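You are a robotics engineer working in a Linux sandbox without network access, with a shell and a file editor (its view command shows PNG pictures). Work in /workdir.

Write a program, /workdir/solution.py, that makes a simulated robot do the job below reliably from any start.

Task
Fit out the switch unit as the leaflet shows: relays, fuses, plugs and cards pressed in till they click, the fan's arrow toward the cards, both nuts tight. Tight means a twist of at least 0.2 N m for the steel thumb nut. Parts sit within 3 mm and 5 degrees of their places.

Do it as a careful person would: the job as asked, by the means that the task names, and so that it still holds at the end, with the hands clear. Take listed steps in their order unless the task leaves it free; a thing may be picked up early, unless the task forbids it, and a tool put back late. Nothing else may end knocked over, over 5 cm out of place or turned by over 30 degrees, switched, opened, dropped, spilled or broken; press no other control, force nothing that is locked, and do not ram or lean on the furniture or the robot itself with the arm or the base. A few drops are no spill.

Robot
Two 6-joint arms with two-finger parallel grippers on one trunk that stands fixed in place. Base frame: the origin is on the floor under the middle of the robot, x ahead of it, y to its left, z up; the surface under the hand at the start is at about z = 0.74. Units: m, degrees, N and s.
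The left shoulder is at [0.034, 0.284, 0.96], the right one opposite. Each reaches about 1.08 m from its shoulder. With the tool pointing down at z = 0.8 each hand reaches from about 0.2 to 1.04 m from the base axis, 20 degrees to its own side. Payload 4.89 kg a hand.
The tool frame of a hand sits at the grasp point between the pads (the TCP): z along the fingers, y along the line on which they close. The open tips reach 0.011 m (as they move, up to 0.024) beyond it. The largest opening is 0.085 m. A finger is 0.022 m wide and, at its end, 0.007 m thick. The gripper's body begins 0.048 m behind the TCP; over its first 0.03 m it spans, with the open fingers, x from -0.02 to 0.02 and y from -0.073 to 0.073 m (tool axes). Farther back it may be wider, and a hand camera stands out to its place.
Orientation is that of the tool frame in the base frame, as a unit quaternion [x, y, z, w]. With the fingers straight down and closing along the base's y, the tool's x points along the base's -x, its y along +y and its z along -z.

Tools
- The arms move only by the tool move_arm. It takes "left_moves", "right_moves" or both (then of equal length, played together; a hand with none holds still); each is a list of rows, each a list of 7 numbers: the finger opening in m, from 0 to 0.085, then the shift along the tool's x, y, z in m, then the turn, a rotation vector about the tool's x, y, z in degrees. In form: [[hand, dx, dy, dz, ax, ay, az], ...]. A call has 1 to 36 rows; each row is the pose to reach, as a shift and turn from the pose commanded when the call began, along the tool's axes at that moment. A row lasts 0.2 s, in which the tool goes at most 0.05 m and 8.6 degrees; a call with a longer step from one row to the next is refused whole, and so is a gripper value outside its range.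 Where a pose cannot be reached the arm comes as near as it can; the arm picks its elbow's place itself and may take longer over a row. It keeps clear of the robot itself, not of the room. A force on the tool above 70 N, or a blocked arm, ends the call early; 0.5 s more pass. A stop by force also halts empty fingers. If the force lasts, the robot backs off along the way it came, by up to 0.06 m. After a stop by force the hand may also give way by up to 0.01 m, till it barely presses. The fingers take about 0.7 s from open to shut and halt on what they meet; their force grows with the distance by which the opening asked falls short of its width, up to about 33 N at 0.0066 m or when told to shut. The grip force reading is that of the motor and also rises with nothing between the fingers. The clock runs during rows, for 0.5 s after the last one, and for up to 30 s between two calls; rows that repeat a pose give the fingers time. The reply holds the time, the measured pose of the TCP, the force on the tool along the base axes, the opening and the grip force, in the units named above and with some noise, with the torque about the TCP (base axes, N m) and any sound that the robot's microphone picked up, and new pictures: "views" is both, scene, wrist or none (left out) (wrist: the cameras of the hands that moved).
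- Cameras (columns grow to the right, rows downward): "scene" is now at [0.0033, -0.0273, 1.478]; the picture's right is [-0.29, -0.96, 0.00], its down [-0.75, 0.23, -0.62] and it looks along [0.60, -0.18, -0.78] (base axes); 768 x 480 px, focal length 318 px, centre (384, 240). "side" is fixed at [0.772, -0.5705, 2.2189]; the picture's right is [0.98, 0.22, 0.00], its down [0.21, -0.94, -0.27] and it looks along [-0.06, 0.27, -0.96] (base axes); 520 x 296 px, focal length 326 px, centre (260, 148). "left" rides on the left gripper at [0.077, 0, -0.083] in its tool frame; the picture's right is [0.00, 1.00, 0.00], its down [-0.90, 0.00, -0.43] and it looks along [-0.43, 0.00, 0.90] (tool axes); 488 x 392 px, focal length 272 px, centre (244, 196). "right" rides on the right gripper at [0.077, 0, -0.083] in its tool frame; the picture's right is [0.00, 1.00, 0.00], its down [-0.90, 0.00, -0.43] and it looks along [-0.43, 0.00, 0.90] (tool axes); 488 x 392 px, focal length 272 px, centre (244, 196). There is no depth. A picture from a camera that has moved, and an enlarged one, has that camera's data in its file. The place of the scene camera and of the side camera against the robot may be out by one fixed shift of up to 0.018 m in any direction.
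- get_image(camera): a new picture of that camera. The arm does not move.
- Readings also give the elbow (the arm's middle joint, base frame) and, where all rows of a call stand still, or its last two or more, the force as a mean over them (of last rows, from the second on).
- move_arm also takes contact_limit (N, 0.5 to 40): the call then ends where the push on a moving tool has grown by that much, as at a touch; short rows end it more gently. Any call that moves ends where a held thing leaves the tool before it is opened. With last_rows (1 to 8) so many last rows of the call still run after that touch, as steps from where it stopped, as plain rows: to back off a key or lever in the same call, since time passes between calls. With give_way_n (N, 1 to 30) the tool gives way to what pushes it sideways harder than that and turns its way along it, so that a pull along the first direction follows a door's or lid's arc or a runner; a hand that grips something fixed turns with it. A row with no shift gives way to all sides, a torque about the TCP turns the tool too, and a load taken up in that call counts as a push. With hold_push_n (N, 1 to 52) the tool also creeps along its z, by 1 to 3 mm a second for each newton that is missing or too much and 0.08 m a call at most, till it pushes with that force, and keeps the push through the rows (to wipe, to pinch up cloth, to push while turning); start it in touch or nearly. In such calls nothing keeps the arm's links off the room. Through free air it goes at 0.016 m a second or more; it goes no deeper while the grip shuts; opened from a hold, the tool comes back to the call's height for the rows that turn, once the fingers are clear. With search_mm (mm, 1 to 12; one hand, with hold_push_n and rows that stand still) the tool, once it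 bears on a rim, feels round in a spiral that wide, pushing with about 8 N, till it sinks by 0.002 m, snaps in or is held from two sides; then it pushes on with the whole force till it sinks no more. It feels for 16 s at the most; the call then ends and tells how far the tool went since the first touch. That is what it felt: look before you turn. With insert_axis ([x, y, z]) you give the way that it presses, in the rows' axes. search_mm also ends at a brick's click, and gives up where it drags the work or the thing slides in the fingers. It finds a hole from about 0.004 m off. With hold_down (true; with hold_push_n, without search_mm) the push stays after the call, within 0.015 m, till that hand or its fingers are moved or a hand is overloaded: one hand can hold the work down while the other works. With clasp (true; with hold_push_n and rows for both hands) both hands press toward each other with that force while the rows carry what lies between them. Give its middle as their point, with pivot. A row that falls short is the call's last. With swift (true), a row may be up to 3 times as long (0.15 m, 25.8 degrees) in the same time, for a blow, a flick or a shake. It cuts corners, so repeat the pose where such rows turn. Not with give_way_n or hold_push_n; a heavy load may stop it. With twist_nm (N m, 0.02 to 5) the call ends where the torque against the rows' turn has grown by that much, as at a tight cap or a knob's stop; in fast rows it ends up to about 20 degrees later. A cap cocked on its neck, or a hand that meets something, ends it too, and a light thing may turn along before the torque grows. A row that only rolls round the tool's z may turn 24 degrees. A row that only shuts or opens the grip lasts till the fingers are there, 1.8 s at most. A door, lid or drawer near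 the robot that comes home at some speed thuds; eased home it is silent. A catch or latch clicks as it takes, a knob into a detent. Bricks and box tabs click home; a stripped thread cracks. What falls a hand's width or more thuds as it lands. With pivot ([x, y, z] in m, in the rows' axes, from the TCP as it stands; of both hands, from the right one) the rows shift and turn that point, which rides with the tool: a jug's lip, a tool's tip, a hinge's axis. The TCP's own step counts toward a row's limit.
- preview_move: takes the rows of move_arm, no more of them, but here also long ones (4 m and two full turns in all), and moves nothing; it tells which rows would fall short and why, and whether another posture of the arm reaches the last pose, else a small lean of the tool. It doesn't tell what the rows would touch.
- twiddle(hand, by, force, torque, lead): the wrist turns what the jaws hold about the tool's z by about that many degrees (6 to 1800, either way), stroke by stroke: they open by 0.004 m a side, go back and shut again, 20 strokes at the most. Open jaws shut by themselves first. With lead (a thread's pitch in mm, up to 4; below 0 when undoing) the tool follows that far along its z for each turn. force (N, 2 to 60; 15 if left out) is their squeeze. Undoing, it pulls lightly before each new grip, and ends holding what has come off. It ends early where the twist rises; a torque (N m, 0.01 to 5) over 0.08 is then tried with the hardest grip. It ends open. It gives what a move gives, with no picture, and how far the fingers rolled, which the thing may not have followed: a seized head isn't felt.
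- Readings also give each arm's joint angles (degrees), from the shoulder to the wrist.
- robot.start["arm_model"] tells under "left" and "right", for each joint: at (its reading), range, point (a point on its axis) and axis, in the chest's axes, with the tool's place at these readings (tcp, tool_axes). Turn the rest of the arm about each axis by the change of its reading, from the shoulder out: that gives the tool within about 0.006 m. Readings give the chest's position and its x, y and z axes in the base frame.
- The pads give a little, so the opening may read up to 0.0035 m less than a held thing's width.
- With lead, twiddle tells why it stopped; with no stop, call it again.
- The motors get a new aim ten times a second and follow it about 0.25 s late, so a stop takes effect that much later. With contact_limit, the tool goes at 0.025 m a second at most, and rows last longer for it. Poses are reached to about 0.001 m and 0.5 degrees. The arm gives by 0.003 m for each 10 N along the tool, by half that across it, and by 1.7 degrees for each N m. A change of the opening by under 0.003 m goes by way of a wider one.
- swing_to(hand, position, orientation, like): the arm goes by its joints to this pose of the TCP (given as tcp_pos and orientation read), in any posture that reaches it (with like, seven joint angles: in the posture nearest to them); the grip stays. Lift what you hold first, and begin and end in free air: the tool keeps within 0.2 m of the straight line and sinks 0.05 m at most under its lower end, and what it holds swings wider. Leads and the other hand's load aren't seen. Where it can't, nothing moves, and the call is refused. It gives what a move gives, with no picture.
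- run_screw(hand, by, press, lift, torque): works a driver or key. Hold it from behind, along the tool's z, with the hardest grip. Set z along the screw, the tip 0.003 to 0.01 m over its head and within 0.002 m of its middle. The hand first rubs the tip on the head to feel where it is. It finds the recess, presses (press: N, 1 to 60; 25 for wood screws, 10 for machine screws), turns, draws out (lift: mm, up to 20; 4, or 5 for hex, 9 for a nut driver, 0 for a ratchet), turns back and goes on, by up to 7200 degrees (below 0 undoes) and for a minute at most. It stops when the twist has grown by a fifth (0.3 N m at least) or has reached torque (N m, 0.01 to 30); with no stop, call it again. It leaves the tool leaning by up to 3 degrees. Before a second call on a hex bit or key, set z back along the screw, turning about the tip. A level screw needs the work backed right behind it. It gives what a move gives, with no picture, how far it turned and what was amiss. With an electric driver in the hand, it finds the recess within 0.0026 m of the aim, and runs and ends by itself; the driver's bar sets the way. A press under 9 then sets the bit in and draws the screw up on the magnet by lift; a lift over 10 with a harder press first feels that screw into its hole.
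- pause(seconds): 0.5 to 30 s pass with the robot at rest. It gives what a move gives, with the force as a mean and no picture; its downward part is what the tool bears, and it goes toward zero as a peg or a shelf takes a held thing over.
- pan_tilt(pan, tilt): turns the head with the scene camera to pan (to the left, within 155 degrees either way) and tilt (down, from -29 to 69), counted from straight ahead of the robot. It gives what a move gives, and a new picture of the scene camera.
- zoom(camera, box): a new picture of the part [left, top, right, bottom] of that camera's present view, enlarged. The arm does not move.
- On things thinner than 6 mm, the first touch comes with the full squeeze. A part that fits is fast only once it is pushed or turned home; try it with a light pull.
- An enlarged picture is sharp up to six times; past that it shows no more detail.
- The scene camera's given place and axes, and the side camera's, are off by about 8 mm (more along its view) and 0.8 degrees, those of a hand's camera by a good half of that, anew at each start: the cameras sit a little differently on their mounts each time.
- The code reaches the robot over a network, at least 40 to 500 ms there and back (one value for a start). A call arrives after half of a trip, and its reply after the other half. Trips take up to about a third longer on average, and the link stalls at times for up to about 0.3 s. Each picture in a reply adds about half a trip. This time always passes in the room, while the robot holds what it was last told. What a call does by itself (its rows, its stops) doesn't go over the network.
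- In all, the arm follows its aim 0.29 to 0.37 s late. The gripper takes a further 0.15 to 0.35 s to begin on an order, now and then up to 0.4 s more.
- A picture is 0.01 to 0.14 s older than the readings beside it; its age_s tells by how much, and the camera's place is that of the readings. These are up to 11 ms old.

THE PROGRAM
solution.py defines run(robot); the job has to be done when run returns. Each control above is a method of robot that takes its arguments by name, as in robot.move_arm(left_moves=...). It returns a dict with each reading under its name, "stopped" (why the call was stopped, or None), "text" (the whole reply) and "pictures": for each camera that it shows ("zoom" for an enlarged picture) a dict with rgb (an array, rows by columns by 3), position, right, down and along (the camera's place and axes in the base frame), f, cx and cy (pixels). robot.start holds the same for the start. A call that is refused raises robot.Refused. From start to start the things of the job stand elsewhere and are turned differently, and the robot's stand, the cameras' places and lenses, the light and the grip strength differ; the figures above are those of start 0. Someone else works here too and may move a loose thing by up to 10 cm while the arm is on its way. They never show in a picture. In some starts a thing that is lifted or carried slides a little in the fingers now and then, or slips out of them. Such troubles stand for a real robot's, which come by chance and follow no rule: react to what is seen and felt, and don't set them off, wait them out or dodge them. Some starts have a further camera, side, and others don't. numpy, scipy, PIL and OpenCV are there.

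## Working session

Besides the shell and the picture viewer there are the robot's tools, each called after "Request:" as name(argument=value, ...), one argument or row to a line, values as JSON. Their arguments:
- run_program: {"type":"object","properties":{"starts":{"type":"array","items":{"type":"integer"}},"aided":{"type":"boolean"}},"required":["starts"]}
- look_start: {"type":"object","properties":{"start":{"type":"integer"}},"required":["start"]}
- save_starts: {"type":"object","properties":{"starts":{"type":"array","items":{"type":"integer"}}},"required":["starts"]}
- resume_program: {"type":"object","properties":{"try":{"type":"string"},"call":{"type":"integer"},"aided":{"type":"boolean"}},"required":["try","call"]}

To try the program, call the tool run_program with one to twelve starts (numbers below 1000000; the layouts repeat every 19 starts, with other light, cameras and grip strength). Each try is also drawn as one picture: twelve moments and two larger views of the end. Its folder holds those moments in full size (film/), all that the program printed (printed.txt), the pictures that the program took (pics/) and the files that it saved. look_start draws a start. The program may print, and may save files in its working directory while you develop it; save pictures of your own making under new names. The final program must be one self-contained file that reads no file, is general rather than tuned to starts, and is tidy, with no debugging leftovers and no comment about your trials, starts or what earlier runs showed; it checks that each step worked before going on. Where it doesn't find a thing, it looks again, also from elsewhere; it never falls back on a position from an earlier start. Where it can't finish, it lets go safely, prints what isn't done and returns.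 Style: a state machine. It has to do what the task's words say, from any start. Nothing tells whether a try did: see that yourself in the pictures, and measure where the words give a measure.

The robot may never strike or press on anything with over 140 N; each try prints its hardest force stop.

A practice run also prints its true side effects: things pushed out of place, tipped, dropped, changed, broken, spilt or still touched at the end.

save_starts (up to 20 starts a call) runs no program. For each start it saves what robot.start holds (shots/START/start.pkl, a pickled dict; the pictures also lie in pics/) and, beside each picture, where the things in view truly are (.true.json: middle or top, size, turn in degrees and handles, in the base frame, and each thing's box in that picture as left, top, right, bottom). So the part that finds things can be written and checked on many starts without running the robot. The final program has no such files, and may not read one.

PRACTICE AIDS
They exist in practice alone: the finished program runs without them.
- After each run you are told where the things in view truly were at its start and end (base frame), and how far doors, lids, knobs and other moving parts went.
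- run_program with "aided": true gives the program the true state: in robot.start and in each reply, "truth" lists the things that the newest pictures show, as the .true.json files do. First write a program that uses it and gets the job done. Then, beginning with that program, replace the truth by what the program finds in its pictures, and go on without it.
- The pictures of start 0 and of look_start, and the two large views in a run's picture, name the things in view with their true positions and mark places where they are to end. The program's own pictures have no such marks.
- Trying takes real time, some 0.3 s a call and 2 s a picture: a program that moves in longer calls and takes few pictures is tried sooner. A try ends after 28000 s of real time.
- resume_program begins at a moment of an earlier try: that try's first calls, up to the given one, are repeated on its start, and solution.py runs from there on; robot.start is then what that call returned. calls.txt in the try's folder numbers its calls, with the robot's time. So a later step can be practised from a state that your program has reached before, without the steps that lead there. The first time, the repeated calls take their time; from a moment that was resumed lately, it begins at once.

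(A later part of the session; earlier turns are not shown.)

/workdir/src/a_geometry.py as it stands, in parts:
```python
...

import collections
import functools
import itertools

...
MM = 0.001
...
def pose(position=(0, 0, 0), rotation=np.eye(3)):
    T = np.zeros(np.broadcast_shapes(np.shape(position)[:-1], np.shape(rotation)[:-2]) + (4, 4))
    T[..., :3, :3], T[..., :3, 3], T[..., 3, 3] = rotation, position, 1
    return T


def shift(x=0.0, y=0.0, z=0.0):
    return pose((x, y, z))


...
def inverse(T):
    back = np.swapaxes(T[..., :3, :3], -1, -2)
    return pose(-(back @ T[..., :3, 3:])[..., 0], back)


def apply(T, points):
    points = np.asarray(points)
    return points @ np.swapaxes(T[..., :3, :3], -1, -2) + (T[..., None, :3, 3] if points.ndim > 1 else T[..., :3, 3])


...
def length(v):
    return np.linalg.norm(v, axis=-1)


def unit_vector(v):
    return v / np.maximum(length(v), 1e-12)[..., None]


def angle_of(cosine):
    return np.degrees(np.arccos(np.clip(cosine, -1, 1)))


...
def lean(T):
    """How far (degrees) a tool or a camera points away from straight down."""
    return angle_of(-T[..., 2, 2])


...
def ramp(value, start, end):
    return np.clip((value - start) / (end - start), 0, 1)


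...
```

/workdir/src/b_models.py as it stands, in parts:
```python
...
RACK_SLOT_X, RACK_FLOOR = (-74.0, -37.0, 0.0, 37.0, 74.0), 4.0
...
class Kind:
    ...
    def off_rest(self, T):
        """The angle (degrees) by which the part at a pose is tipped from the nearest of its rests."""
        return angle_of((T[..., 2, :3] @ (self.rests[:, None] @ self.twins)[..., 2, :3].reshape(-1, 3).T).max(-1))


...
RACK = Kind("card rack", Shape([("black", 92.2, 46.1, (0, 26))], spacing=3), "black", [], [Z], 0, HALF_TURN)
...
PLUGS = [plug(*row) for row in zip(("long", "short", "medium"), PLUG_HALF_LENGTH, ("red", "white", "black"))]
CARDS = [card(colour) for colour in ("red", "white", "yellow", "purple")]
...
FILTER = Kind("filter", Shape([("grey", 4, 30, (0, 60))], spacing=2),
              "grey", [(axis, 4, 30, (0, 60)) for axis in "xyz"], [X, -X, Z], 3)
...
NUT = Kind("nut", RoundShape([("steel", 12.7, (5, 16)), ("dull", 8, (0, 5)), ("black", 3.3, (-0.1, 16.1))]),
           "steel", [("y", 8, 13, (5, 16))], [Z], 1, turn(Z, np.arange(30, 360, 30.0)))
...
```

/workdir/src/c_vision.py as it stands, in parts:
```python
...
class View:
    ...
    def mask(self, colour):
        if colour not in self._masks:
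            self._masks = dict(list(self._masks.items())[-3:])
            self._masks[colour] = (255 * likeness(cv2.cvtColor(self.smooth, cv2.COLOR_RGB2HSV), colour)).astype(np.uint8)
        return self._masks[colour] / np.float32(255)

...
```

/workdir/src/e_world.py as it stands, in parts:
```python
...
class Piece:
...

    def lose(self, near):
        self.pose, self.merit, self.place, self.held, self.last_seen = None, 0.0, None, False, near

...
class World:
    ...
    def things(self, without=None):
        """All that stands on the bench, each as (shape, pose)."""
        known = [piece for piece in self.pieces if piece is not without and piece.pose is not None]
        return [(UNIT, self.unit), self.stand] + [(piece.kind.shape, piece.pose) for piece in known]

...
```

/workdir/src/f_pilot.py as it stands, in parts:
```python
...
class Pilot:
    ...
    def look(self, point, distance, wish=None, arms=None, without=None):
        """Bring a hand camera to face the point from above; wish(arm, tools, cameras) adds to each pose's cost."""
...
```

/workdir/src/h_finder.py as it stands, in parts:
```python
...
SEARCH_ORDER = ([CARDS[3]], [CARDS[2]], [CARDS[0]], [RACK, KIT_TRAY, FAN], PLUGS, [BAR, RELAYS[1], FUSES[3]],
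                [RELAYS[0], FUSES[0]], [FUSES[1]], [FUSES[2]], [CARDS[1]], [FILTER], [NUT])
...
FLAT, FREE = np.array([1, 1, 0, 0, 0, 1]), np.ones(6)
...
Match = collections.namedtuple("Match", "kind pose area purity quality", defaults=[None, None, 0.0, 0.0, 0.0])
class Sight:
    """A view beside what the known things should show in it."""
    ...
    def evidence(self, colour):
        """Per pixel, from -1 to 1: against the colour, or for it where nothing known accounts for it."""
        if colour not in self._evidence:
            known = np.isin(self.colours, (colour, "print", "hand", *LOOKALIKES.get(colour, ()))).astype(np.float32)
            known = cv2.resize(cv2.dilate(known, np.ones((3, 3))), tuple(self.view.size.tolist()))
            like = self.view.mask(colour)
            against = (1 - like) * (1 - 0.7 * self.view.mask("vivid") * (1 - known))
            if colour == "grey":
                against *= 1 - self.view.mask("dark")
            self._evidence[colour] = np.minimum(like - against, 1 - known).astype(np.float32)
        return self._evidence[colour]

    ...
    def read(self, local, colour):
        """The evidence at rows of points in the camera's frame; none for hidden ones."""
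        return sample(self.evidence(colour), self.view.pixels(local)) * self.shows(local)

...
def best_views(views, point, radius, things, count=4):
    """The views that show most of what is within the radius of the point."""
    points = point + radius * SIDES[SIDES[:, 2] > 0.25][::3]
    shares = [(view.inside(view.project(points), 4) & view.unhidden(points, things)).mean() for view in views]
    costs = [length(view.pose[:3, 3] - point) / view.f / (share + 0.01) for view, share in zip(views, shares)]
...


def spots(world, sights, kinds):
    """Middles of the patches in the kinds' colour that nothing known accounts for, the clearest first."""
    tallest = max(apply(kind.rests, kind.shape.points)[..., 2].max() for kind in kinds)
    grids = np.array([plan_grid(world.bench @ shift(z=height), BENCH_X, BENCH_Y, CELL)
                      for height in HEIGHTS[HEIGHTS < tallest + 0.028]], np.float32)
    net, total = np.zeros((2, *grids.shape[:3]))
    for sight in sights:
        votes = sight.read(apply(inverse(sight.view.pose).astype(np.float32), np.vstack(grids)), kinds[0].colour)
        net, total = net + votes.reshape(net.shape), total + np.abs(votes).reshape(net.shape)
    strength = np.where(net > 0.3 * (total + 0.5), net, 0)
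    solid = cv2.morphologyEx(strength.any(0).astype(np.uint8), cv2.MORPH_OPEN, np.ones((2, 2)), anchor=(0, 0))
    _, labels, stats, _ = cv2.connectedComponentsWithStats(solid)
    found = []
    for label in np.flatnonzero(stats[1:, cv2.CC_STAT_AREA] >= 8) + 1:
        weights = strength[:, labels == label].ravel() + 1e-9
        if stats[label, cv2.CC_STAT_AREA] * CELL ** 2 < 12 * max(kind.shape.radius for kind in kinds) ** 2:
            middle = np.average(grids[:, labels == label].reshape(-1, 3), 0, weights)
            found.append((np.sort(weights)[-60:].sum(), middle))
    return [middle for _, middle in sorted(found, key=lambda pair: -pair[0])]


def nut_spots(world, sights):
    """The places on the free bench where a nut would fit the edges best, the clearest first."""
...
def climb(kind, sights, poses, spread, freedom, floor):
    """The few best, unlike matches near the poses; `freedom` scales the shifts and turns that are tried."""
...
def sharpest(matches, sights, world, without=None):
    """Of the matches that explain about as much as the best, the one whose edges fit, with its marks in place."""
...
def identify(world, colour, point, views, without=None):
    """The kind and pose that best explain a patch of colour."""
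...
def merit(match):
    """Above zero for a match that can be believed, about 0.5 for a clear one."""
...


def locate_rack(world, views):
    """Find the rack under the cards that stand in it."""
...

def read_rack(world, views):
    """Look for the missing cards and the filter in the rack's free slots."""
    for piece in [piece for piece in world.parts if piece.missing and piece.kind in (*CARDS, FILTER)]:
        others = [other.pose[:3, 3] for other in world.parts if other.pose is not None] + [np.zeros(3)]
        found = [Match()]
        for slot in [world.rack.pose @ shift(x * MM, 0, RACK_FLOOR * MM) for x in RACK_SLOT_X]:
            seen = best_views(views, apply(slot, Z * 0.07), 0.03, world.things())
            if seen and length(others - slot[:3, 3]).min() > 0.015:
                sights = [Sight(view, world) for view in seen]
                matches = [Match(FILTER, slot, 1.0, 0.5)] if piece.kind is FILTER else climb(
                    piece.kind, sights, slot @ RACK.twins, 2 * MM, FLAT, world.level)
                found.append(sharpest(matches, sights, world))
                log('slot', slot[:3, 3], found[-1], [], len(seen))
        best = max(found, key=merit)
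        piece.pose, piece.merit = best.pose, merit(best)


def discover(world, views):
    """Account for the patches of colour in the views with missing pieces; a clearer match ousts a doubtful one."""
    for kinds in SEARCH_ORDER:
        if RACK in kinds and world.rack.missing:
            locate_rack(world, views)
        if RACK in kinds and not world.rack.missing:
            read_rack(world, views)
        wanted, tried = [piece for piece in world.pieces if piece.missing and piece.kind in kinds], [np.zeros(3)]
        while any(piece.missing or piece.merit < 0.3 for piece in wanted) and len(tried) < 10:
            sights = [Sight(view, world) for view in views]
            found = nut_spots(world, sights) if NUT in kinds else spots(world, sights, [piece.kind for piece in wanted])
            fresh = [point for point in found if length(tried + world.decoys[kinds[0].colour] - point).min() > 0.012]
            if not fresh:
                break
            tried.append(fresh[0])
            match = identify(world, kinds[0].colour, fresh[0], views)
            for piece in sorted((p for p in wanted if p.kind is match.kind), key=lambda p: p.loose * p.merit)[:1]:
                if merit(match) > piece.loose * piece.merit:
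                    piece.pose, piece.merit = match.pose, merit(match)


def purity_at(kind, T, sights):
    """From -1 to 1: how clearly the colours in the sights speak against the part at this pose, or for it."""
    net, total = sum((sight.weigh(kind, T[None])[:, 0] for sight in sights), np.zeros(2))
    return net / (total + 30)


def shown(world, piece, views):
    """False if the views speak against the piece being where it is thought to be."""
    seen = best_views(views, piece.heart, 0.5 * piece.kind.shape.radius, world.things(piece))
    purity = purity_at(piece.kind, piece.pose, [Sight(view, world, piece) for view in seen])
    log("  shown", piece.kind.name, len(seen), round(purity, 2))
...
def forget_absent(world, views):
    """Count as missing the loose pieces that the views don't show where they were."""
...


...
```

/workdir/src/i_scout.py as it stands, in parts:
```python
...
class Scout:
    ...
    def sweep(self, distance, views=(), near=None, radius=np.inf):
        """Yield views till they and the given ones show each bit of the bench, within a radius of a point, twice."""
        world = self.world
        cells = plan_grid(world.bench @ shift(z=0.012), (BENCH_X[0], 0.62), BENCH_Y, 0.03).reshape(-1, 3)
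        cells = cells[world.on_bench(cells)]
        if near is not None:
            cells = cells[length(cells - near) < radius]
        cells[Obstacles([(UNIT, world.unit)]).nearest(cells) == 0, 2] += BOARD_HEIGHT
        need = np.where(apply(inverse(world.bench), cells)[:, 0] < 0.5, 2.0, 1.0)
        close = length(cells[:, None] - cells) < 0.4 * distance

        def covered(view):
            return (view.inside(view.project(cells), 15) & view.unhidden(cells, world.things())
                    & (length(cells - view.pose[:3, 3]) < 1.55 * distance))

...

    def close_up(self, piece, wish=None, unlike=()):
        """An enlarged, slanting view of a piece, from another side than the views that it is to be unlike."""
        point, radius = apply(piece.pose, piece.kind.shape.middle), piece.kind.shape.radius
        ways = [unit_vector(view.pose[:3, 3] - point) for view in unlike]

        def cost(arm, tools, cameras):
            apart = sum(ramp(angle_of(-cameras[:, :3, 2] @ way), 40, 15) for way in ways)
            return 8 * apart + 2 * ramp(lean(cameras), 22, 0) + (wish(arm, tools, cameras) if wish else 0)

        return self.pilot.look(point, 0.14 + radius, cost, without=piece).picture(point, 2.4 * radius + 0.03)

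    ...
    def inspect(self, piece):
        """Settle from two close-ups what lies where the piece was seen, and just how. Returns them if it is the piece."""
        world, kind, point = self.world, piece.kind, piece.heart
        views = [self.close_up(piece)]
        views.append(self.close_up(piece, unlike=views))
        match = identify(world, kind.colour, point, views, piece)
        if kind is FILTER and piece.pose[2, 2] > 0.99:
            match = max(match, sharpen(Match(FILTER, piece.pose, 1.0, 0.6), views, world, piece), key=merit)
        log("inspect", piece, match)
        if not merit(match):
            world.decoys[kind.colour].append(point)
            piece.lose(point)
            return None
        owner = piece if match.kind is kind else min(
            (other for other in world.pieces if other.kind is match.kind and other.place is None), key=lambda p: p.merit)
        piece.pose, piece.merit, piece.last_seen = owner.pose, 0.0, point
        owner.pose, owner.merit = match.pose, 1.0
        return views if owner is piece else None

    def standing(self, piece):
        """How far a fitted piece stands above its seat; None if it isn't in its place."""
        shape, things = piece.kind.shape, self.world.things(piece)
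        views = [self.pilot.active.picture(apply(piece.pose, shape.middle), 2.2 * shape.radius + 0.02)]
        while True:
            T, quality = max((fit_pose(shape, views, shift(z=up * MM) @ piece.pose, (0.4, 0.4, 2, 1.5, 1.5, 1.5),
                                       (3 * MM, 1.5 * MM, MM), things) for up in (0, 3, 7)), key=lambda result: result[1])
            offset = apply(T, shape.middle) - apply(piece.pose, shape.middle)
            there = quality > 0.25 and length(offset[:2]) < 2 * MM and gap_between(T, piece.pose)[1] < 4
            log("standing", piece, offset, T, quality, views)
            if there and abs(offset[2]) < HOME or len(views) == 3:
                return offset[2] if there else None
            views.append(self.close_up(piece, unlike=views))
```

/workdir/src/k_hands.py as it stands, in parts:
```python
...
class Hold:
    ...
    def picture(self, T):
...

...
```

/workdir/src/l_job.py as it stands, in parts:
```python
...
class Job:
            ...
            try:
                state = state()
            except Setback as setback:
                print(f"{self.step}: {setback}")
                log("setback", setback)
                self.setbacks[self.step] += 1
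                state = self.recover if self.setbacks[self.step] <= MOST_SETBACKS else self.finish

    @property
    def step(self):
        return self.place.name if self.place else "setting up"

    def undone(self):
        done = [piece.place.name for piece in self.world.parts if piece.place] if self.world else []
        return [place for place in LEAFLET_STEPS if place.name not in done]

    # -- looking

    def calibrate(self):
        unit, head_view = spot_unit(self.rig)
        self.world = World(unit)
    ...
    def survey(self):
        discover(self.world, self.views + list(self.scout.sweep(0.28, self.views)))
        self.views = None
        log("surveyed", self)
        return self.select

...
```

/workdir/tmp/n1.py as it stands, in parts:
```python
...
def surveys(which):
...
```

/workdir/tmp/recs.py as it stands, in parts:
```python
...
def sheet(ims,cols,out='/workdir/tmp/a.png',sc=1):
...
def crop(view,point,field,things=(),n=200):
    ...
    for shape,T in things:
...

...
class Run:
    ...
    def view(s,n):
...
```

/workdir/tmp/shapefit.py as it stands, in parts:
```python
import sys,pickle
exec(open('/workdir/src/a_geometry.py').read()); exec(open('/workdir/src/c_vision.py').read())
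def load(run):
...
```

```bash
cd /workdir; cat > tmp/n3.py <<'EOF'
__name__='x'
exec(open('/workdir/tmp/n1.py').read())
want=sys.argv[1:]
ims=[]
for run,W,views,truth in surveys({w[:3] for w in want}):
    if run not in want: continue
    def log(tag,*a):
        if tag in ('green','purple','yellow','slot','rack','red') :
            m=a[1]; print('   ',tag,(apply(inverse(W.bench),a[0])*1000).round(),m.kind and f"{m.kind.name} a{m.area:.0f} p{m.purity:.2f} q{m.quality:.2f} off{m.kind.off_rest(m.pose):.0f}",a[3])
    print(run)
    for t in truth:
        if any(w in t['name'] for w in('plug','card','rack')): print('  T',t['name'],(apply(inverse(W.bench),np.array(t['centre']))*1000).round(),t['tilt'])
    discover(W,views)
    print([p.kind.name for p in W.pieces if p.missing])
    for t in truth:
        if 'plug' in t['name'] and all(length(p.heart-t['centre'])>0.015 for p in W.parts if p.loose and p.kind in PLUGS):
            c=np.array(t['centre']); vs=best_views(views,c,0.02,W.things())[:3]
            for v in vs:
                ims.append(crop(v,c,0.09,W.things()[2:]))
                e=Sight(v,W).evidence('green'); rgb=v.rgb; v.rgb=np.dstack([(e*127+128).astype(np.uint8)]*3); ims.append(crop(v,c,0.09)); v.rgb=rgb
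            while len(ims)%6: ims.append(ims[0]*0)
sheet(ims,6)
EOF
export OMP_NUM_THREADS=1 OPENBLAS_NUM_THREADS=1
timeout 560 python3 tmp/n3.py 014_start7 014_start3 014_start13 012_start19
```

```text
012_start19
  T long link plug [-350. -237.   18.] 0
  T short link plug [-195.   72.   18.] 0
  T medium link plug [-198. -142.   18.] 0
  T red plug-in card [310. -18.  49.] 1
  T white plug-in card [344. -31.  49.] 1
    purple [267.  -5.  65.] purple card a3037 p0.84 q0.35 off0 3
    yellow [248.  -4.  62.] yellow card a2729 p0.99 q0.52 off0 2
    red [-124. -147.   11.] red fuse a2995 p0.91 q0.74 off0 4
    red [305. -17.  70.] red card a3350 p0.89 q0.37 off0 4
    rack [310. -18.   4.] card rack a15545 p0.71 q0.66 off0 3
    slot [344. -31.   4.] white card a4081 p0.99 q0.63 off0 3
    slot [378. -43.   4.] None 3
    slot [378. -43.   4.] filter a1 p0.50 q0.76 off0 3
    green [-195. -144.   19.] medium plug a621 p0.30 q0.42 off0 4
    green [-352. -239.   15.] long plug a922 p0.37 q0.43 off0 3
    red [-124. -147.   11.] red fuse a2994 p0.91 q0.74 off0 4
    yellow [-438. -143.   16.] yellow fuse a1385 p0.82 q0.69 off0 2
['short plug', 'medium plug']
014_start13
  T long link plug [-404. -198.   18.] 0
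  T short link plug [-142. -114.   18.] 0
  T medium link plug [-225.  -23.    7.] 90
  T red plug-in card [347.  10.  49.] 1
  T white plug-in card [382.  -2.  49.] 1
    purple [313.  25.  81.] purple card a2150 p0.81 q0.34 off0 3
    yellow [ 48. 119.  13.] yellow fuse a2543 p0.91 q0.71 off0 4
    yellow [272.  19.  80.] yellow card a2422 p0.99 q0.62 off0 2
    red [341.  10.  66.] red card a3772 p0.95 q0.44 off0 4
    rack [347.  10.   4.] card rack a13589 p0.69 q0.56 off0 3
    slot [381.  -2.   4.] white card a2236 p0.99 q0.59 off0 2
    slot [416. -14.   4.] None 2
    slot [416. -14.   4.] filter a1 p0.50 q0.66 off0 2
    green [-220.  -23.   18.] medium plug a2995 p0.90 q0.57 off0 4
    green [-404. -197.   20.] long plug a1174 p0.57 q0.46 off0 3
    red [-407. -106.   22.] red fuse a2014 p0.98 q0.81 off0 2
    yellow [ 48. 119.  13.] yellow fuse a2542 p0.91 q0.71 off0 4
['short plug']
014_start3
  T long link plug [-324. -160.   18.] 0
  T short link plug [-417. -138.   18.] 0
  T medium link plug [-237.  248.   18.] 0
  T red plug-in card [329.  50.  49.] 1
  T white plug-in card [366.  47.  49.] 1
    purple [289.  41.  73.] purple card a1693 p0.85 q0.33 off0 2
    yellow [-101. -119.   13.] yellow fuse a3582 p0.94 q0.77 off0 4
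    yellow [264.  49.  72.] yellow card a2355 p0.99 q0.49 off0 2
    red [-153. -121.   14.] red fuse a3243 p0.93 q0.74 off0 4
    red [313.  60.  42.] red card a1056 p0.91 q0.39 off0 1
    rack [330.  50.   4.] card rack a5932 p0.69 q0.63 off0 1
    slot [364.  47.   4.] white card a1275 p0.98 q0.53 off0 1
    slot [401.  45.   4.] None 2
    slot [401.  45.   4.] filter a1 p0.50 q0.69 off0 2
    green [-328. -161.   33.] long plug a784 p0.49 q0.62 off0 2
    green [-417. -141.   24.] short plug a634 p0.70 q0.68 off0 2
    green [-238.  242.   21.] medium plug a439 p0.22 q0.36 off0 4
    red [-153. -121.   14.] red fuse a3242 p0.93 q0.74 off0 4
    yellow [-101. -119.   13.] yellow fuse a3591 p0.94 q0.77 off0 4
['medium plug']
014_start7
  T long link plug [-268.  147.   18.] 0
  T short link plug [-196.  -27.   18.] 0
  T medium link plug [-318.  134.   18.] 0
  T red plug-in card [293.  57.  49.] 1
  T white plug-in card [330.  50.  49.] 1
    purple [249.  26.  84.] purple card a302 p0.47 q0.14 off0 1
    purple [266.  44.  65.] purple card a308 p0.42 q0.20 off0 1
    yellow [-148.  154.   13.] yellow fuse a2945 p0.96 q0.71 off0 4
    yellow [233.  65.  54.] yellow card a1299 p0.79 q0.18 off0 2
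    yellow [ 453. -197.   59.] yellow fuse a1057 p0.63 q0.36 off0 2
    yellow [ 585. -400.   41.] yellow fuse a490 p0.46 q0.24 off0 1
    red [-336. -216.   19.] red fuse a3633 p0.98 q0.75 off0 4
    red [293.  48.  84.] red card a819 p0.96 q0.40 off0 1
    green [-267.  143.   19.] long plug a612 p0.23 q0.33 off0 4
    green [-319.  132.   20.] medium plug a595 p0.30 q0.36 off0 4
    green [-197.  -30.   19.] short plug a1136 p0.64 q0.61 off0 4
    red [-335. -216.   14.] red fuse a3626 p0.98 q0.75 off0 4
    yellow [-148.  154.   13.] yellow fuse a2941 p0.96 q0.71 off0 4
['long plug', 'medium plug', 'yellow card', 'purple card']
```

View /workdir/tmp/a.png

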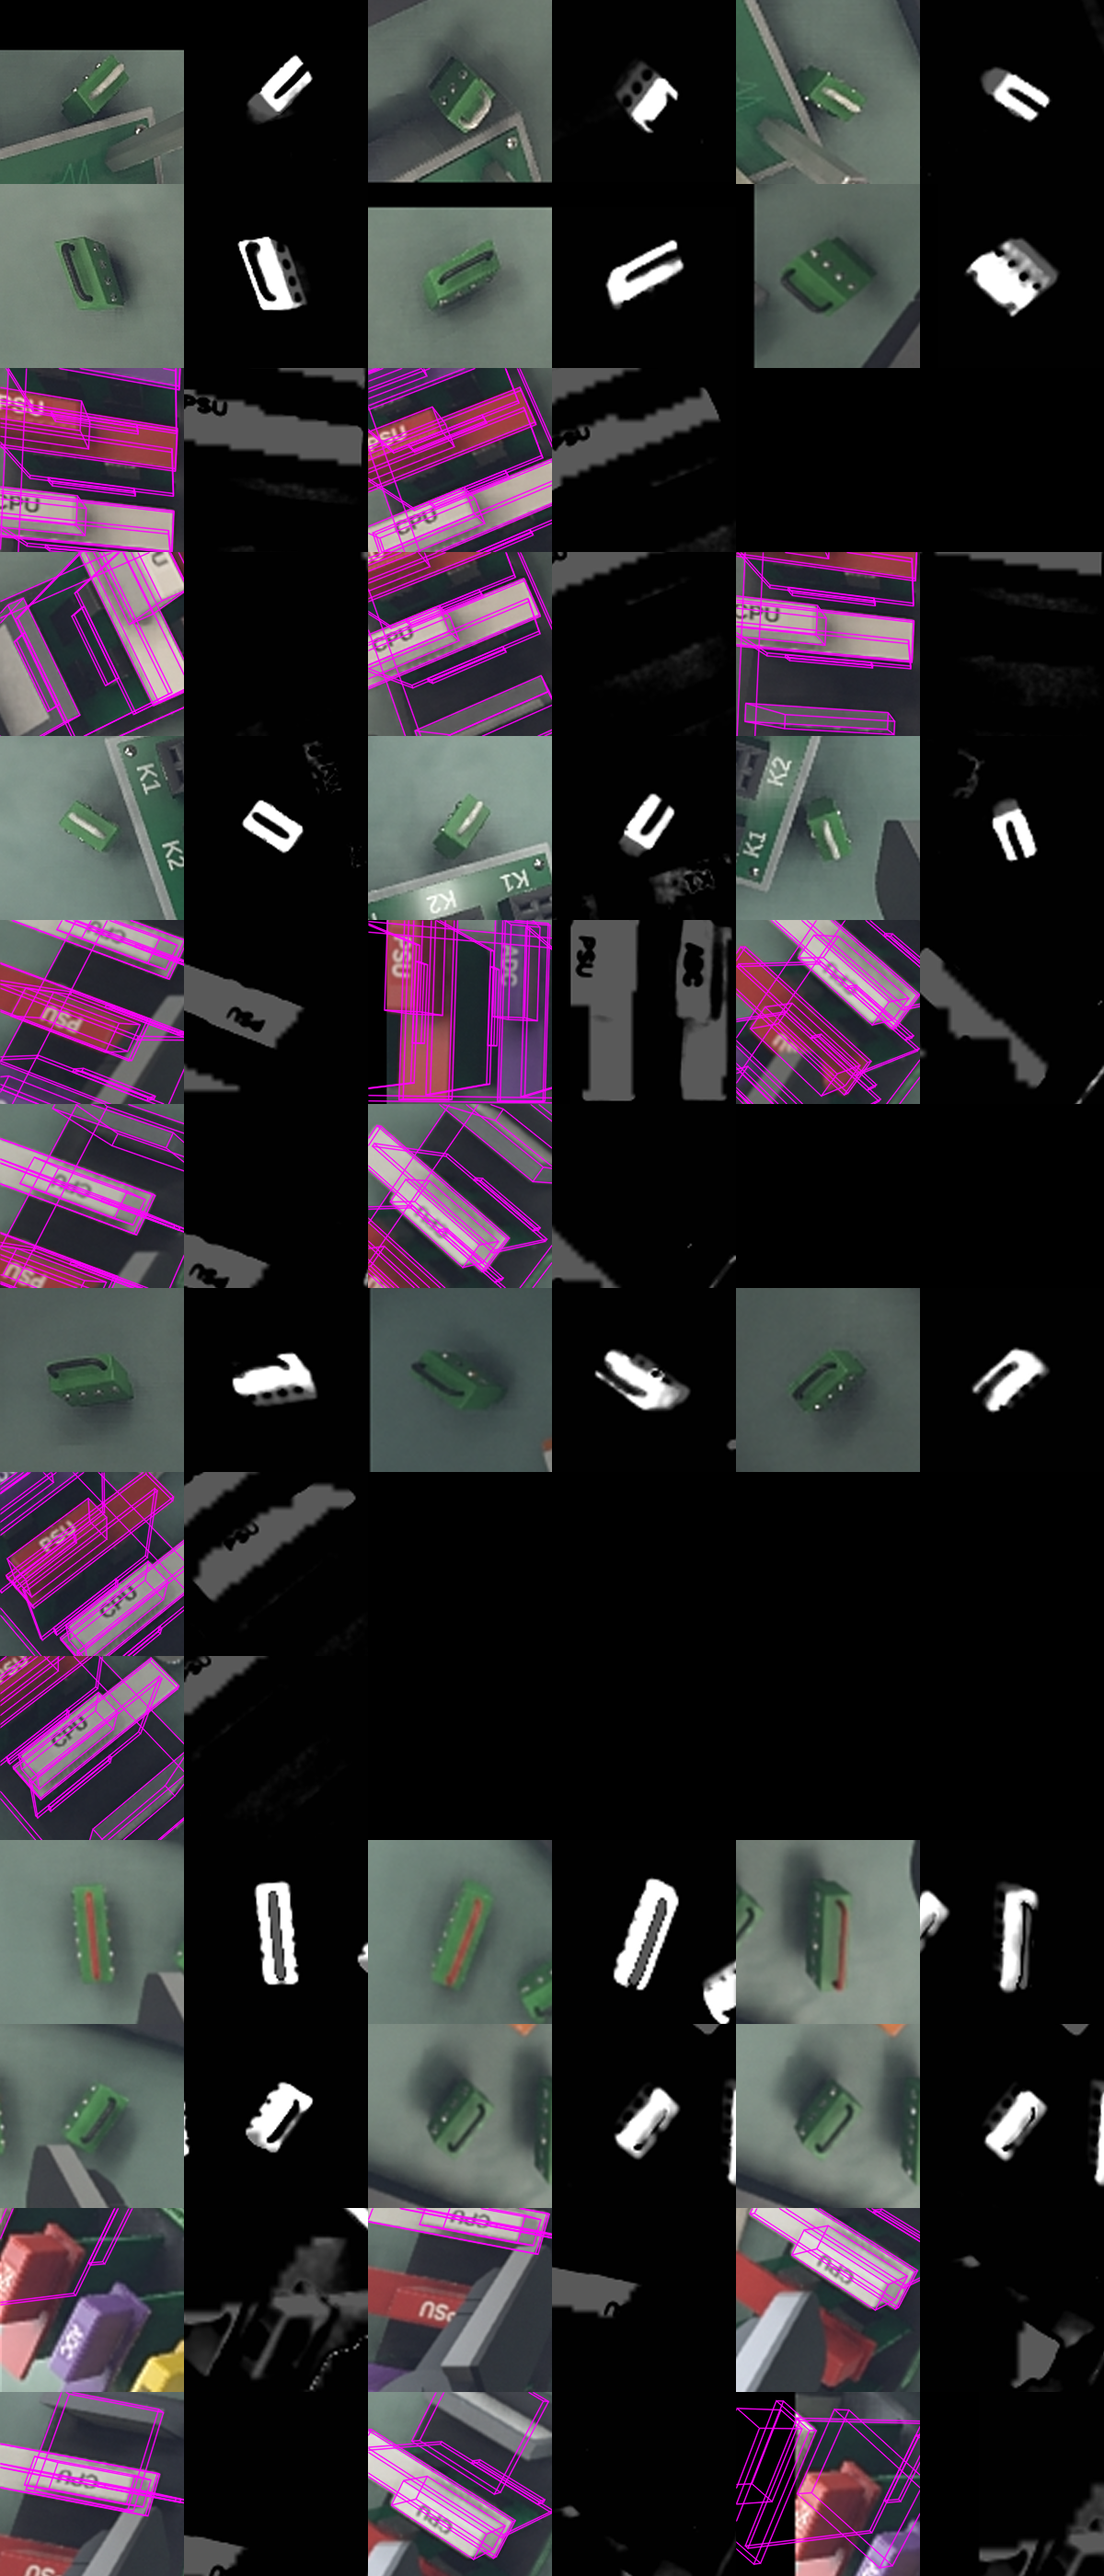

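```bash
cd /workdir; python3 - <<'EOF'
p='src/h_finder.py'; s=open(p).read()
s=s.replace('''            like = self.view.mask(colour)
''','''            like = self.view.mask(colour)
            if colour == "green":
                like = np.maximum(like, self.view.mask("board"))
''')
s=s.replace('''    solid = cv2.morphologyEx(strength.any(0).astype(np.uint8), cv2.MORPH_OPEN, np.ones((2, 2)), anchor=(0, 0))
''','''    solid = cv2.morphologyEx(strength.any(0).astype(np.uint8), cv2.MORPH_CLOSE, np.ones((3, 3)))
    solid = cv2.morphologyEx(solid, cv2.MORPH_OPEN, np.ones((2, 2)), anchor=(0, 0))
''')
a=s.index('def discover('); b=s.index('def purity_at')
s=s[:a]+'''def discover(world, views):
    """Account for the patches of colour in the views with missing pieces; a clearer match ousts a doubtful one.

    Returns the patches that are left over, each as (the pieces that it might be, its middle).
    """
    leads = []
    for kinds in SEARCH_ORDER:
        if RACK in kinds and world.rack.missing:
            locate_rack(world, views)
        if RACK in kinds and not world.rack.missing:
            read_rack(world, views)
        wanted, tried = [piece for piece in world.pieces if piece.missing and piece.kind in kinds], [np.zeros(3)]
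        unexplained = []
        while any(piece.missing or piece.merit < 0.3 for piece in wanted) and len(tried) < 10:
            sights = [Sight(view, world) for view in views]
            found = nut_spots(world, sights) if NUT in kinds else spots(world, sights, [piece.kind for piece in wanted])
            fresh = [point for point in found if length(tried + world.decoys[kinds[0].colour] - point).min() > 0.012]
            if not fresh:
                break
            tried.append(fresh[0])
            match = identify(world, kinds[0].colour, fresh[0], views)
            if not merit(match) and all(length(point - fresh[0]) > 0.05 for point in unexplained):
                unexplained.append(fresh[0])
            for piece in sorted((p for p in wanted if p.kind is match.kind), key=lambda p: p.loose * p.merit)[:1]:
                if merit(match) > piece.loose * piece.merit:
                    piece.pose, piece.merit = match.pose, merit(match)
        leads += [(wanted, point) for point in unexplained[:2]]
    return leads


'''+s[b:]
open(p,'w').write(s)
p='src/i_scout.py'; s=open(p).read()
a=s.index('    def close_up('); b=s.index('        match = identify(')
s=s[:a]+'''    def close_up(self, point, radius, without=None, unlike=()):
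        """An enlarged, slanting view of what is round a point, from another side than the views that it is to be unlike."""
        ways = [unit_vector(view.pose[:3, 3] - point) for view in unlike]

        def cost(arm, tools, cameras):
            return 8 * sum(ramp(angle_of(-cameras[:, :3, 2] @ way), 40, 15) for way in ways) + 2 * ramp(lean(cameras), 22, 0)

        return self.pilot.look(point, 0.14 + radius, cost, without=without).picture(point, 2.4 * radius + 0.03)

    def close_ups(self, point, radius, without=None):
        first = self.close_up(point, radius, without)
        return [first, self.close_up(point, radius, without, [first])]

    def take_in(self, views):
        """Find the missing pieces in the views, with a closer look at what is left unexplained."""
        for pieces, point in discover(self.world, views):
            radii = [piece.kind.shape.radius for piece in pieces if piece.missing]
            if radii:
                with contextlib.suppress(Setback):
                    discover(self.world, views + self.close_ups(point, max(radii) + 0.015))

    def refresh(self, distance, near=None, radius=np.inf):
        """Look the bench over again, or a part of it, and take in what has changed."""
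        views = list(self.sweep(distance, near=near, radius=radius))
        forget_absent(self.world, views)
        self.take_in(views)

    def inspect(self, piece):
        """Settle from two close-ups what lies where the piece was seen, and just how. Returns them if it is the piece."""
        world, kind, point = self.world, piece.kind, piece.heart
        views = self.close_ups(piece.middle, kind.shape.radius, piece)
'''+s[b:]
s=s.replace('views.append(self.close_up(piece, unlike=views))','views.append(self.close_up(piece.middle, shape.radius, piece, views))')
s=s.replace('picture(apply(piece.pose, shape.middle), 2.2','picture(piece.middle, 2.2').replace('apply(T, shape.middle) - apply(piece.pose, shape.middle)','apply(T, shape.middle) - piece.middle')
s=s.replace('cells[length(cells - near) < radius]','cells[length((cells - near)[:, :2]) < radius]')
open(p,'w').write(s)
p='src/e_world.py'; s=open(p).read()
s=s.replace('''    def lose(''','''    @property
    def middle(self):
        return apply(self.pose, self.kind.shape.middle)

    def lose(''')
open(p,'w').write(s)
p='src/a_geometry.py'; s=open(p).read()
s=s.replace('import collections\n','import collections\nimport contextlib\n')
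open(p,'w').write(s)
p='src/l_job.py'; s=open(p).read()
s=s.replace('discover(self.world, self.views + list(self.scout.sweep(0.28, self.views)))','self.scout.take_in(self.views + list(self.scout.sweep(0.28, self.views)))')
open(p,'w').write(s)
EOF
cat > tmp/n4.py <<'EOF'
__name__='x'
exec(open('/workdir/tmp/n1.py').read())
for run,W,views,truth in surveys(sys.argv[1:]):
    t=time.process_time()
    leads=discover(W,views); t1=time.process_time()
    bad=[]
    for p in W.pieces:
        if p.missing: bad.append('MISS '+p.kind.name); continue
        if p.kind is NUT: continue
        ts=[t for t in truth if all(w in t['name'] for w in p.kind.name.split())]
        if ts:
            d=min(length(p.middle-t['centre']) for t in ts)
            if d>0.006: bad.append(f'{p.kind.name} {d*1000:.0f}mm m{p.merit:.2f}')
    for p in W.parts:
        if p.loose and p.kind in CARDS and (p.pose[2,2]<0.99 or W.rack.missing or length((p.middle-W.rack.middle)[:2])>0.08): bad.append('ODD '+p.kind.name)
    print(run[:3],run[9:],' '.join(f"{p.merit:.2f}" for p in W.parts if p.kind in PLUGS),bad,[ps[0].kind.colour for ps,q in leads if any(p.missing for p in ps)],round(t1-t),flush=True)
EOF
export OMP_NUM_THREADS=1 OPENBLAS_NUM_THREADS=1
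(timeout 570 python3 tmp/n4.py 014 > tmp/o1.txt 2>&1 &) ; timeout 570 python3 tmp/n4.py 012 013 > tmp/o2.txt 2>&1; cat tmp/o1.txt tmp/o2.txt
```

```text
014 0 0.38 0.37 0.31 ['blue fuse 12mm m0.53', 'red card 81mm m0.38', 'ODD red card'] [] 27
014 1 0.43 0.43 0.42 [] [] 33
014 10 0.39 0.49 0.29 ['long plug 693mm m0.39'] [] 31
014 11 0.27 0.41 0.37 [] [] 34
014 12 0.50 0.33 0.33 ['filter 9mm m0.25'] [] 32
014 13 0.27 0.43 0.54 [] [] 31
014 2 0.32 0.55 0.31 [] [] 33
014 3 0.33 0.47 0.21 [] [] 29
014 4 0.31 0.51 0.46 ['long plug 210mm m0.31', 'medium plug 74mm m0.46'] [] 35
014 6 0.31 0.50 0.32 [] [] 33
014 7 0.12 0.43 0.18 ['red card 68mm m0.28', 'MISS yellow card', 'MISS purple card', 'filter 488mm m0.23', 'ODD red card'] ['purple', 'yellow', 'yellow'] 49
014 8 0.49 0.45 0.31 [] [] 26
012 19 0.24 0.25 0.27 ['blue fuse 13mm m0.59'] [] 30
012 20 0.45 0.49 0.40 [] [] 30
012 22 0.20 0.51 0.37 [] [] 32
012 23 0.30 0.50 0.37 [] [] 33
012 24 0.43 0.39 0.36 ['ODD yellow card', 'ODD purple card'] [] 33
012 26 0.33 0.54 0.34 ['bar 14mm m0.52'] [] 31
012 28 0.34 0.36 0.42 [] [] 26
012 31 0.44 0.35 0.39 ['bar 25mm m0.22'] [] 30
012 33 0.42 0.41 0.29 [] [] 30
013 11 0.41 0.44 0.31 ['ODD purple card'] [] 33
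013 17 0.44 0.50 0.36 [] [] 32
013 20 0.46 0.48 0.40 [] [] 25
013 4 0.35 0.55 0.27 [] [] 26
```

```bash
cd /workdir; python3 - <<'EOF'
p='src/h_finder.py'; s=open(p).read()
a=s.index('def read_rack('); b=s.index('def discover(')
s=s[:a]+'''def read_rack(world, views, pieces):
    """Look in the rack's free slots for the cards and the filter, if they are missing or seem to lie about the rack."""
    slots = np.array([world.rack.pose @ shift(x * MM, 0, RACK_FLOOR * MM) for x in RACK_SLOT_X])
    doubtful = [piece for piece in pieces if piece.kind in (*CARDS, FILTER) and (piece.missing or (
        length(piece.middle - world.rack.middle) < 0.16 and length(slots[:, :3, 3] - piece.pose[:3, 3]).min() > 0.008))]
    earlier = [Match(piece.kind, piece.pose, 1.0, piece.merit * 0.6, 1.0) for piece in doubtful]
    for piece in doubtful:
        piece.pose = None
    for piece, best in zip(doubtful, earlier):
        others = [other.pose[:3, 3] for other in world.parts if other.pose is not None] + [np.zeros(3)]
        for slot in slots:
            seen = best_views(views, apply(slot, Z * 0.07), 0.03, world.things())
            if seen and length(others - slot[:3, 3]).min() > 0.015:
                sights = [Sight(view, world) for view in seen]
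                matches = [Match(FILTER, slot, 1.0, 0.5)] if piece.kind is FILTER else climb(
                    piece.kind, sights, slot @ RACK.twins, 2 * MM, FLAT, world.level)
                match = sharpest(matches, sights, world)
                log('slot', slot[:3, 3], match, [], len(seen))
                best = match if merit(match) > best.purity * best.quality else best
        piece.pose, piece.merit = best.pose, best.purity * best.quality


'''+s[b:]
s=s.replace('''    leads = []
    for kinds in SEARCH_ORDER:
        if RACK in kinds and world.rack.missing:
            locate_rack(world, views)
        if RACK in kinds and not world.rack.missing:
            read_rack(world, views)
''','''    leads, sought, rack_read = [], [piece for piece in world.parts if piece.missing], False
    for stage, kinds in enumerate(SEARCH_ORDER):
        if RACK in kinds and world.rack.missing:
            locate_rack(world, views)
        if kinds[0] not in CARDS and not world.rack.missing and not rack_read:
            read_rack(world, views, sought)
            rack_read = True
''').replace('for stage, kinds in enumerate(SEARCH_ORDER)','for kinds in SEARCH_ORDER')
open(p,'w').write(s)
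EOF
cat > tmp/n5.py <<'EOF'
__name__='x'
exec(open('/workdir/tmp/n1.py').read())
want=sys.argv[1:]
for run,W,views,truth in surveys({w[:3] for w in want}):
    if run not in want: continue
    def log(tag,*a):
        if tag in ('green','purple','yellow','slot','rack','red','black') :
            m=a[1]
            if m.kind and 'fuse' not in m.kind.name: print('   ',tag,(apply(inverse(W.bench),a[0])*1000).round(),m.kind and f"{m.kind.name} a{m.area:.0f} p{m.purity:.2f} q{m.quality:.2f} off{m.kind.off_rest(m.pose):.0f} z{m.pose[2,2]:.2f}",a[3])
    print(run)
    discover(W,views)
    print([p.kind.name for p in W.pieces if p.missing])
    for t in truth:
        if any(w in t['name'] for w in('plug','card','rack','filter')):
            p=min((p for p in W.pieces if p.loose),key=lambda p:length(p.middle-t['centre']))
            if length(p.middle-t['centre'])>0.004 or p.kind.name.split()[0] not in t['name']: print('  T',t['name'],(apply(inverse(W.bench),np.array(t['centre']))*1000).round(),t['tilt'],p.kind.name,((p.middle-t['centre'])*1000).round())
EOF
export OMP_NUM_THREADS=1 OPENBLAS_NUM_THREADS=1
(timeout 570 python3 tmp/n5.py 014_start0 014_start7 014_start10 014_start4 > tmp/o1.txt 2>&1 &) ; timeout 570 python3 tmp/n5.py 012_start24 013_start11 014_start12 012_start23 012_start31 > tmp/o2.txt 2>&1; cat tmp/o1.txt tmp/o2.txt
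```

```text
014_start0
    purple [274. -24.  76.] purple card a1357 p0.78 q0.44 off0 z1.00 2
    yellow [246.  -6.  66.] yellow card a2178 p0.98 q0.55 off0 z1.00 2
    red [306. -24.  71.] red card a788 p0.96 q0.40 off0 z0.12 1
    rack [241.   7.   4.] card rack a3255 p0.51 q0.67 off0 z1.00 2
    slot [310. -17.   4.] red card a517 p0.88 q0.58 off0 z1.00 1
    slot [345. -30.   4.] white card a1998 p0.95 q0.68 off0 z1.00 2
    slot [380. -43.   4.] filter a1 p0.50 q0.73 off0 z1.00 2
    black [  77. -133.   31.] fan a10185 p0.92 q0.66 off0 z1.00 4
    black [-316.   -6.   32.] kit tray a70836 p0.99 q0.70 off0 z1.00 3
    green [-197. -144.   15.] medium plug a1481 p0.65 q0.48 off0 z1.00 4
    green [-352. -239.   18.] long plug a938 p0.75 q0.51 off0 z1.00 2
    green [-197.   69.   18.] short plug a1027 p0.62 q0.59 off0 z1.00 4
[]
014_start10
    purple [261.  55.  82.] purple card a1397 p0.88 q0.54 off0 z1.00 3
    yellow [232.  64.  68.] yellow card a4095 p0.95 q0.58 off0 z1.00 4
    red [297.  49.  80.] red card a2256 p0.93 q0.42 off0 z1.00 3
    rack [300.  59.   4.] card rack a11591 p0.61 q0.46 off0 z1.00 3
    slot [335.  55.   4.] white card a2208 p0.82 q0.56 off0 z1.00 3
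    slot [371.  50.   4.] filter a1 p0.50 q0.62 off0 z1.00 2
    black [-309.   -5.   34.] kit tray a51906 p0.98 q0.72 off0 z1.00 3
    black [ 108. -173.   30.] fan a10250 p0.96 q0.61 off0 z1.00 4
    green [-176. -152.   16.] medium plug a1372 p0.62 q0.46 off0 z1.00 4
    green [-379.  139.   27.] long plug a977 p0.64 q0.47 off0 z1.00 3
    green [-423. -157.   22.] short plug a626 p0.69 q0.71 off0 z1.00 2
    green [302.   8.  22.] medium plug a160 p0.83 q0.70 off23 z-0.12 3
[]
  T medium link plug [-175. -150.   18.] 0 blue relay [-4. 49.  5.]
014_start4
    purple [282.  57.  76.] purple card a2480 p0.89 q0.39 off0 z1.00 4
    yellow [247.  68.  67.] yellow card a3309 p0.98 q0.51 off0 z1.00 4
    red [306.  64.  77.] red card a1696 p0.96 q0.38 off0 z1.00 3
    rack [312.  76.   4.] card rack a5825 p0.52 q0.51 off0 z1.00 3
    slot [347.  78.   4.] white card a1129 p0.91 q0.55 off0 z1.00 2
    slot [384.  78.   4.] filter a1 p0.50 q0.69 off0 z1.00 2
    black [-318.  -10.   34.] kit tray a62243 p1.00 q0.76 off0 z1.00 3
    black [494. -27.  35.] fan a4467 p0.95 q0.61 off0 z1.00 2
    green [-349.  141.   22.] long plug a772 p0.73 q0.45 off0 z1.00 2
    green [-412.  138.   22.] medium plug a1728 p0.61 q0.37 off0 z1.00 4
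    green [-161. -185.   16.] short plug a1424 p0.79 q0.66 off0 z1.00 4
    green [300.  28.  22.] short plug a59 p0.68 q0.64 off27 z-0.23 4
    green [-373. -112.   60.] medium plug a128 p0.79 q0.36 off0 z-0.00 2
[]
  T medium link plug [-410.  138.   18.] 0 long plug [  3. -68.  -0.]
014_start7
    purple [259.  38.  73.] purple card a301 p0.48 q0.14 off0 z0.12 1
    yellow [234.  66.  53.] yellow card a1343 p0.93 q0.22 off42 z0.19 2
    red [293.  49.  84.] red card a798 p0.84 q0.32 off0 z0.12 1
    black [-319.   -8.   33.] kit tray a89547 p0.99 q0.70 off0 z1.00 4
    black [ 451. -196.   29.] fan a7531 p0.95 q0.66 off0 z1.00 3
    black [303.  36.  33.] card rack a13447 p0.48 q0.58 off0 z1.00 3
    black [ -16. -107.   12.] card rack a912 p0.30 q0.21 off0 z1.00 4
    black [183.  51.  31.] card rack a461 p0.79 q0.18 off0 z1.00 4
    black [ 512. -399.   64.] fan a1097 p0.87 q0.22 off0 z1.00 1
    black [-191.  -17.   14.] kit tray a185 p0.43 q0.46 off0 z1.00 4
    slot [292.  57.   4.] red card a1699 p0.91 q0.52 off0 z1.00 3
    slot [329.  50.   4.] white card a2015 p0.93 q0.59 off0 z1.00 2
    slot [220.  71.   4.] yellow card a1014 p0.97 q0.61 off0 z1.00 2
    slot [365.  43.   4.] filter a1 p0.50 q0.57 off0 z1.00 2
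    slot [256.  64.   4.] filter a1 p0.50 q0.50 off0 z1.00 1
    green [-268.  143.   17.] long plug a927 p0.35 q0.33 off0 z1.00 4
    green [-319.  132.   18.] medium plug a936 p0.49 q0.36 off0 z1.00 4
    green [-198.  -30.   18.] short plug a1263 p0.68 q0.61 off0 z1.00 4
['purple card']
012_start23
    purple [275.  66.  84.] purple card a1080 p0.57 q0.43 off0 z1.00 3
    yellow [245.  69.  70.] yellow card a3383 p0.98 q0.56 off0 z1.00 4
    red [310.  64.  76.] red card a2024 p0.92 q0.41 off0 z1.00 3
    rack [311.  76.   4.] card rack a12430 p0.57 q0.52 off0 z1.00 3
    slot [347.  77.   4.] white card a1762 p0.76 q0.51 off0 z1.00 3
    slot [384.  77.   4.] white card a758 p0.45 q0.19 off0 z1.00 2
    slot [384.  77.   4.] filter a1 p0.50 q0.63 off0 z1.00 1
    black [-308.  -11.   34.] kit tray a70835 p1.00 q0.76 off0 z1.00 3
    black [ -98. -104.   21.] card rack a2482 p0.92 q0.24 off0 z1.00 4
    black [274. 135.  22.] fan a1009 p0.88 q0.36 off0 z-0.00 3
    green [-411.  136.   17.] medium plug a1571 p0.77 q0.48 off0 z1.00 3
    green [-346.  142.   17.] long plug a2399 p0.69 q0.44 off0 z1.00 4
    green [-161. -184.   15.] short plug a1310 p0.77 q0.64 off0 z1.00 4
[]
012_start24
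    purple [275.  28.  84.] purple card a934 p0.97 q0.36 off0 z0.12 1
    yellow [252.  45.  64.] yellow card a1541 p0.95 q0.35 off0 z0.12 2
    red [310.  47.  63.] red card a980 p0.83 q0.38 off0 z1.00 2
    rack [313.  54.   4.] card rack a4472 p0.31 q0.62 off0 z1.00 3
    slot [348.  57.   4.] white card a2342 p0.94 q0.55 off0 z1.00 3
    slot [237.  47.   4.] yellow card a2234 p0.97 q0.70 off0 z1.00 3
    slot [274.  50.   4.] yellow card a97 p0.21 q0.35 off0 z1.00 1
    slot [274.  50.   4.] purple card a652 p0.88 q0.49 off0 z1.00 1
    slot [384.  61.   4.] filter a1 p0.50 q0.65 off0 z1.00 3
    black [-306.   11.   34.] kit tray a39312 p0.96 q0.71 off0 z1.00 2
    black [ 343. -118.   32.] fan a8251 p0.95 q0.64 off0 z1.00 4
    green [-380.  203.   22.] medium plug a1339 p0.78 q0.46 off0 z1.00 3
    green [-220. -169.   17.] short plug a1573 p0.77 q0.52 off0 z1.00 4
    green [-449.  178.   17.] long plug a1398 p0.82 q0.52 off0 z1.00 3
[]
012_start31
    purple [326.  -3.  82.] purple card a1871 p0.82 q0.47 off0 z1.00 2
    yellow [293.  -4.  77.] yellow card a4102 p0.99 q0.43 off0 z1.00 3
    red [362.   9.  74.] red card a2842 p0.94 q0.47 off0 z1.00 3
    rack [364.  14.   4.] card rack a13235 p0.71 q0.61 off0 z1.00 2
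    slot [399.  17.   4.] white card a2430 p0.94 q0.51 off0 z1.00 2
    slot [436.  19.   4.] filter a1 p0.50 q0.60 off0 z1.00 2
    black [-330.    8.   34.] kit tray a93309 p1.00 q0.80 off0 z1.00 4
    black [211. -51.  34.] fan a8084 p0.87 q0.58 off0 z1.00 4
    green [-348.  239.   17.] medium plug a1816 p0.74 q0.52 off0 z1.00 4
    green [ -17. -108.   22.] long plug a2311 p0.94 q0.58 off9 z0.99 4
    green [ -98. -152.   15.] short plug a1120 p0.65 q0.54 off0 z1.00 4
[]
  T white plug-in card [400.  12.  50.] 1 white card [ 5. -1. -0.]
  T red plug-in card [364.   9.  50.] 1 red card [ 5.  0. -0.]
013_start11
    purple [260.  37.  76.] purple card a379 p0.62 q0.14 off0 z0.12 2
    purple [269.  94.  84.] purple card a394 p0.86 q0.21 off0 z0.12 1
    yellow [231.  68.  60.] yellow card a3233 p0.92 q0.50 off0 z1.00 4
    red [292.  76.  66.] red card a1777 p0.68 q0.25 off0 z0.12 2
    rack [222.  74.   4.] card rack a9215 p0.69 q0.62 off0 z1.00 3
    slot [295.  66.   4.] red card a1830 p0.98 q0.46 off0 z1.00 2
    slot [332.  61.   4.] white card a3047 p0.99 q0.62 off0 z1.00 3
    slot [368.  57.   4.] filter a1 p0.50 q0.76 off0 z1.00 4
    black [ 104. -180.   31.] fan a9302 p0.94 q0.61 off0 z1.00 4
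    black [-323.   -9.   32.] kit tray a62530 p0.99 q0.76 off0 z1.00 3
    green [-157.  215.   22.] long plug a3305 p0.86 q0.48 off0 z1.00 4
    green [ -73. -239.   14.] short plug a1601 p0.76 q0.59 off0 z1.00 4
    green [-362. -205.   23.] medium plug a763 p0.62 q0.50 off0 z1.00 3
['purple card']
014_start12
    purple [323.  22.  53.] purple card a2673 p0.89 q0.53 off0 z1.00 3
    yellow [287.  11.  69.] yellow card a3537 p0.99 q0.50 off0 z1.00 3
    red [366.  11.  62.] red card a2332 p0.97 q0.70 off0 z1.00 2
    rack [364.  14.   4.] card rack a13243 p0.66 q0.47 off0 z1.00 3
    slot [395.  16.   4.] white card a2274 p0.88 q0.50 off0 z1.00 2
    slot [432.  19.   4.] filter a1 p0.50 q0.48 off0 z1.00 2
    black [-329.    5.   34.] kit tray a88300 p1.00 q0.74 off0 z1.00 4
    black [210. -51.  32.] fan a7714 p0.89 q0.53 off0 z1.00 4
    green [-347.  239.   16.] medium plug a1702 p0.69 q0.47 off0 z1.00 4
    green [ -17. -109.   21.] long plug a2206 p0.87 q0.56 off9 z0.99 4
    green [ -97. -153.   16.] short plug a1148 p0.68 q0.51 off0 z1.00 4
[]
  T grey air filter [437.  19.  34.] 0 filter [-2.  8.  0.]
```

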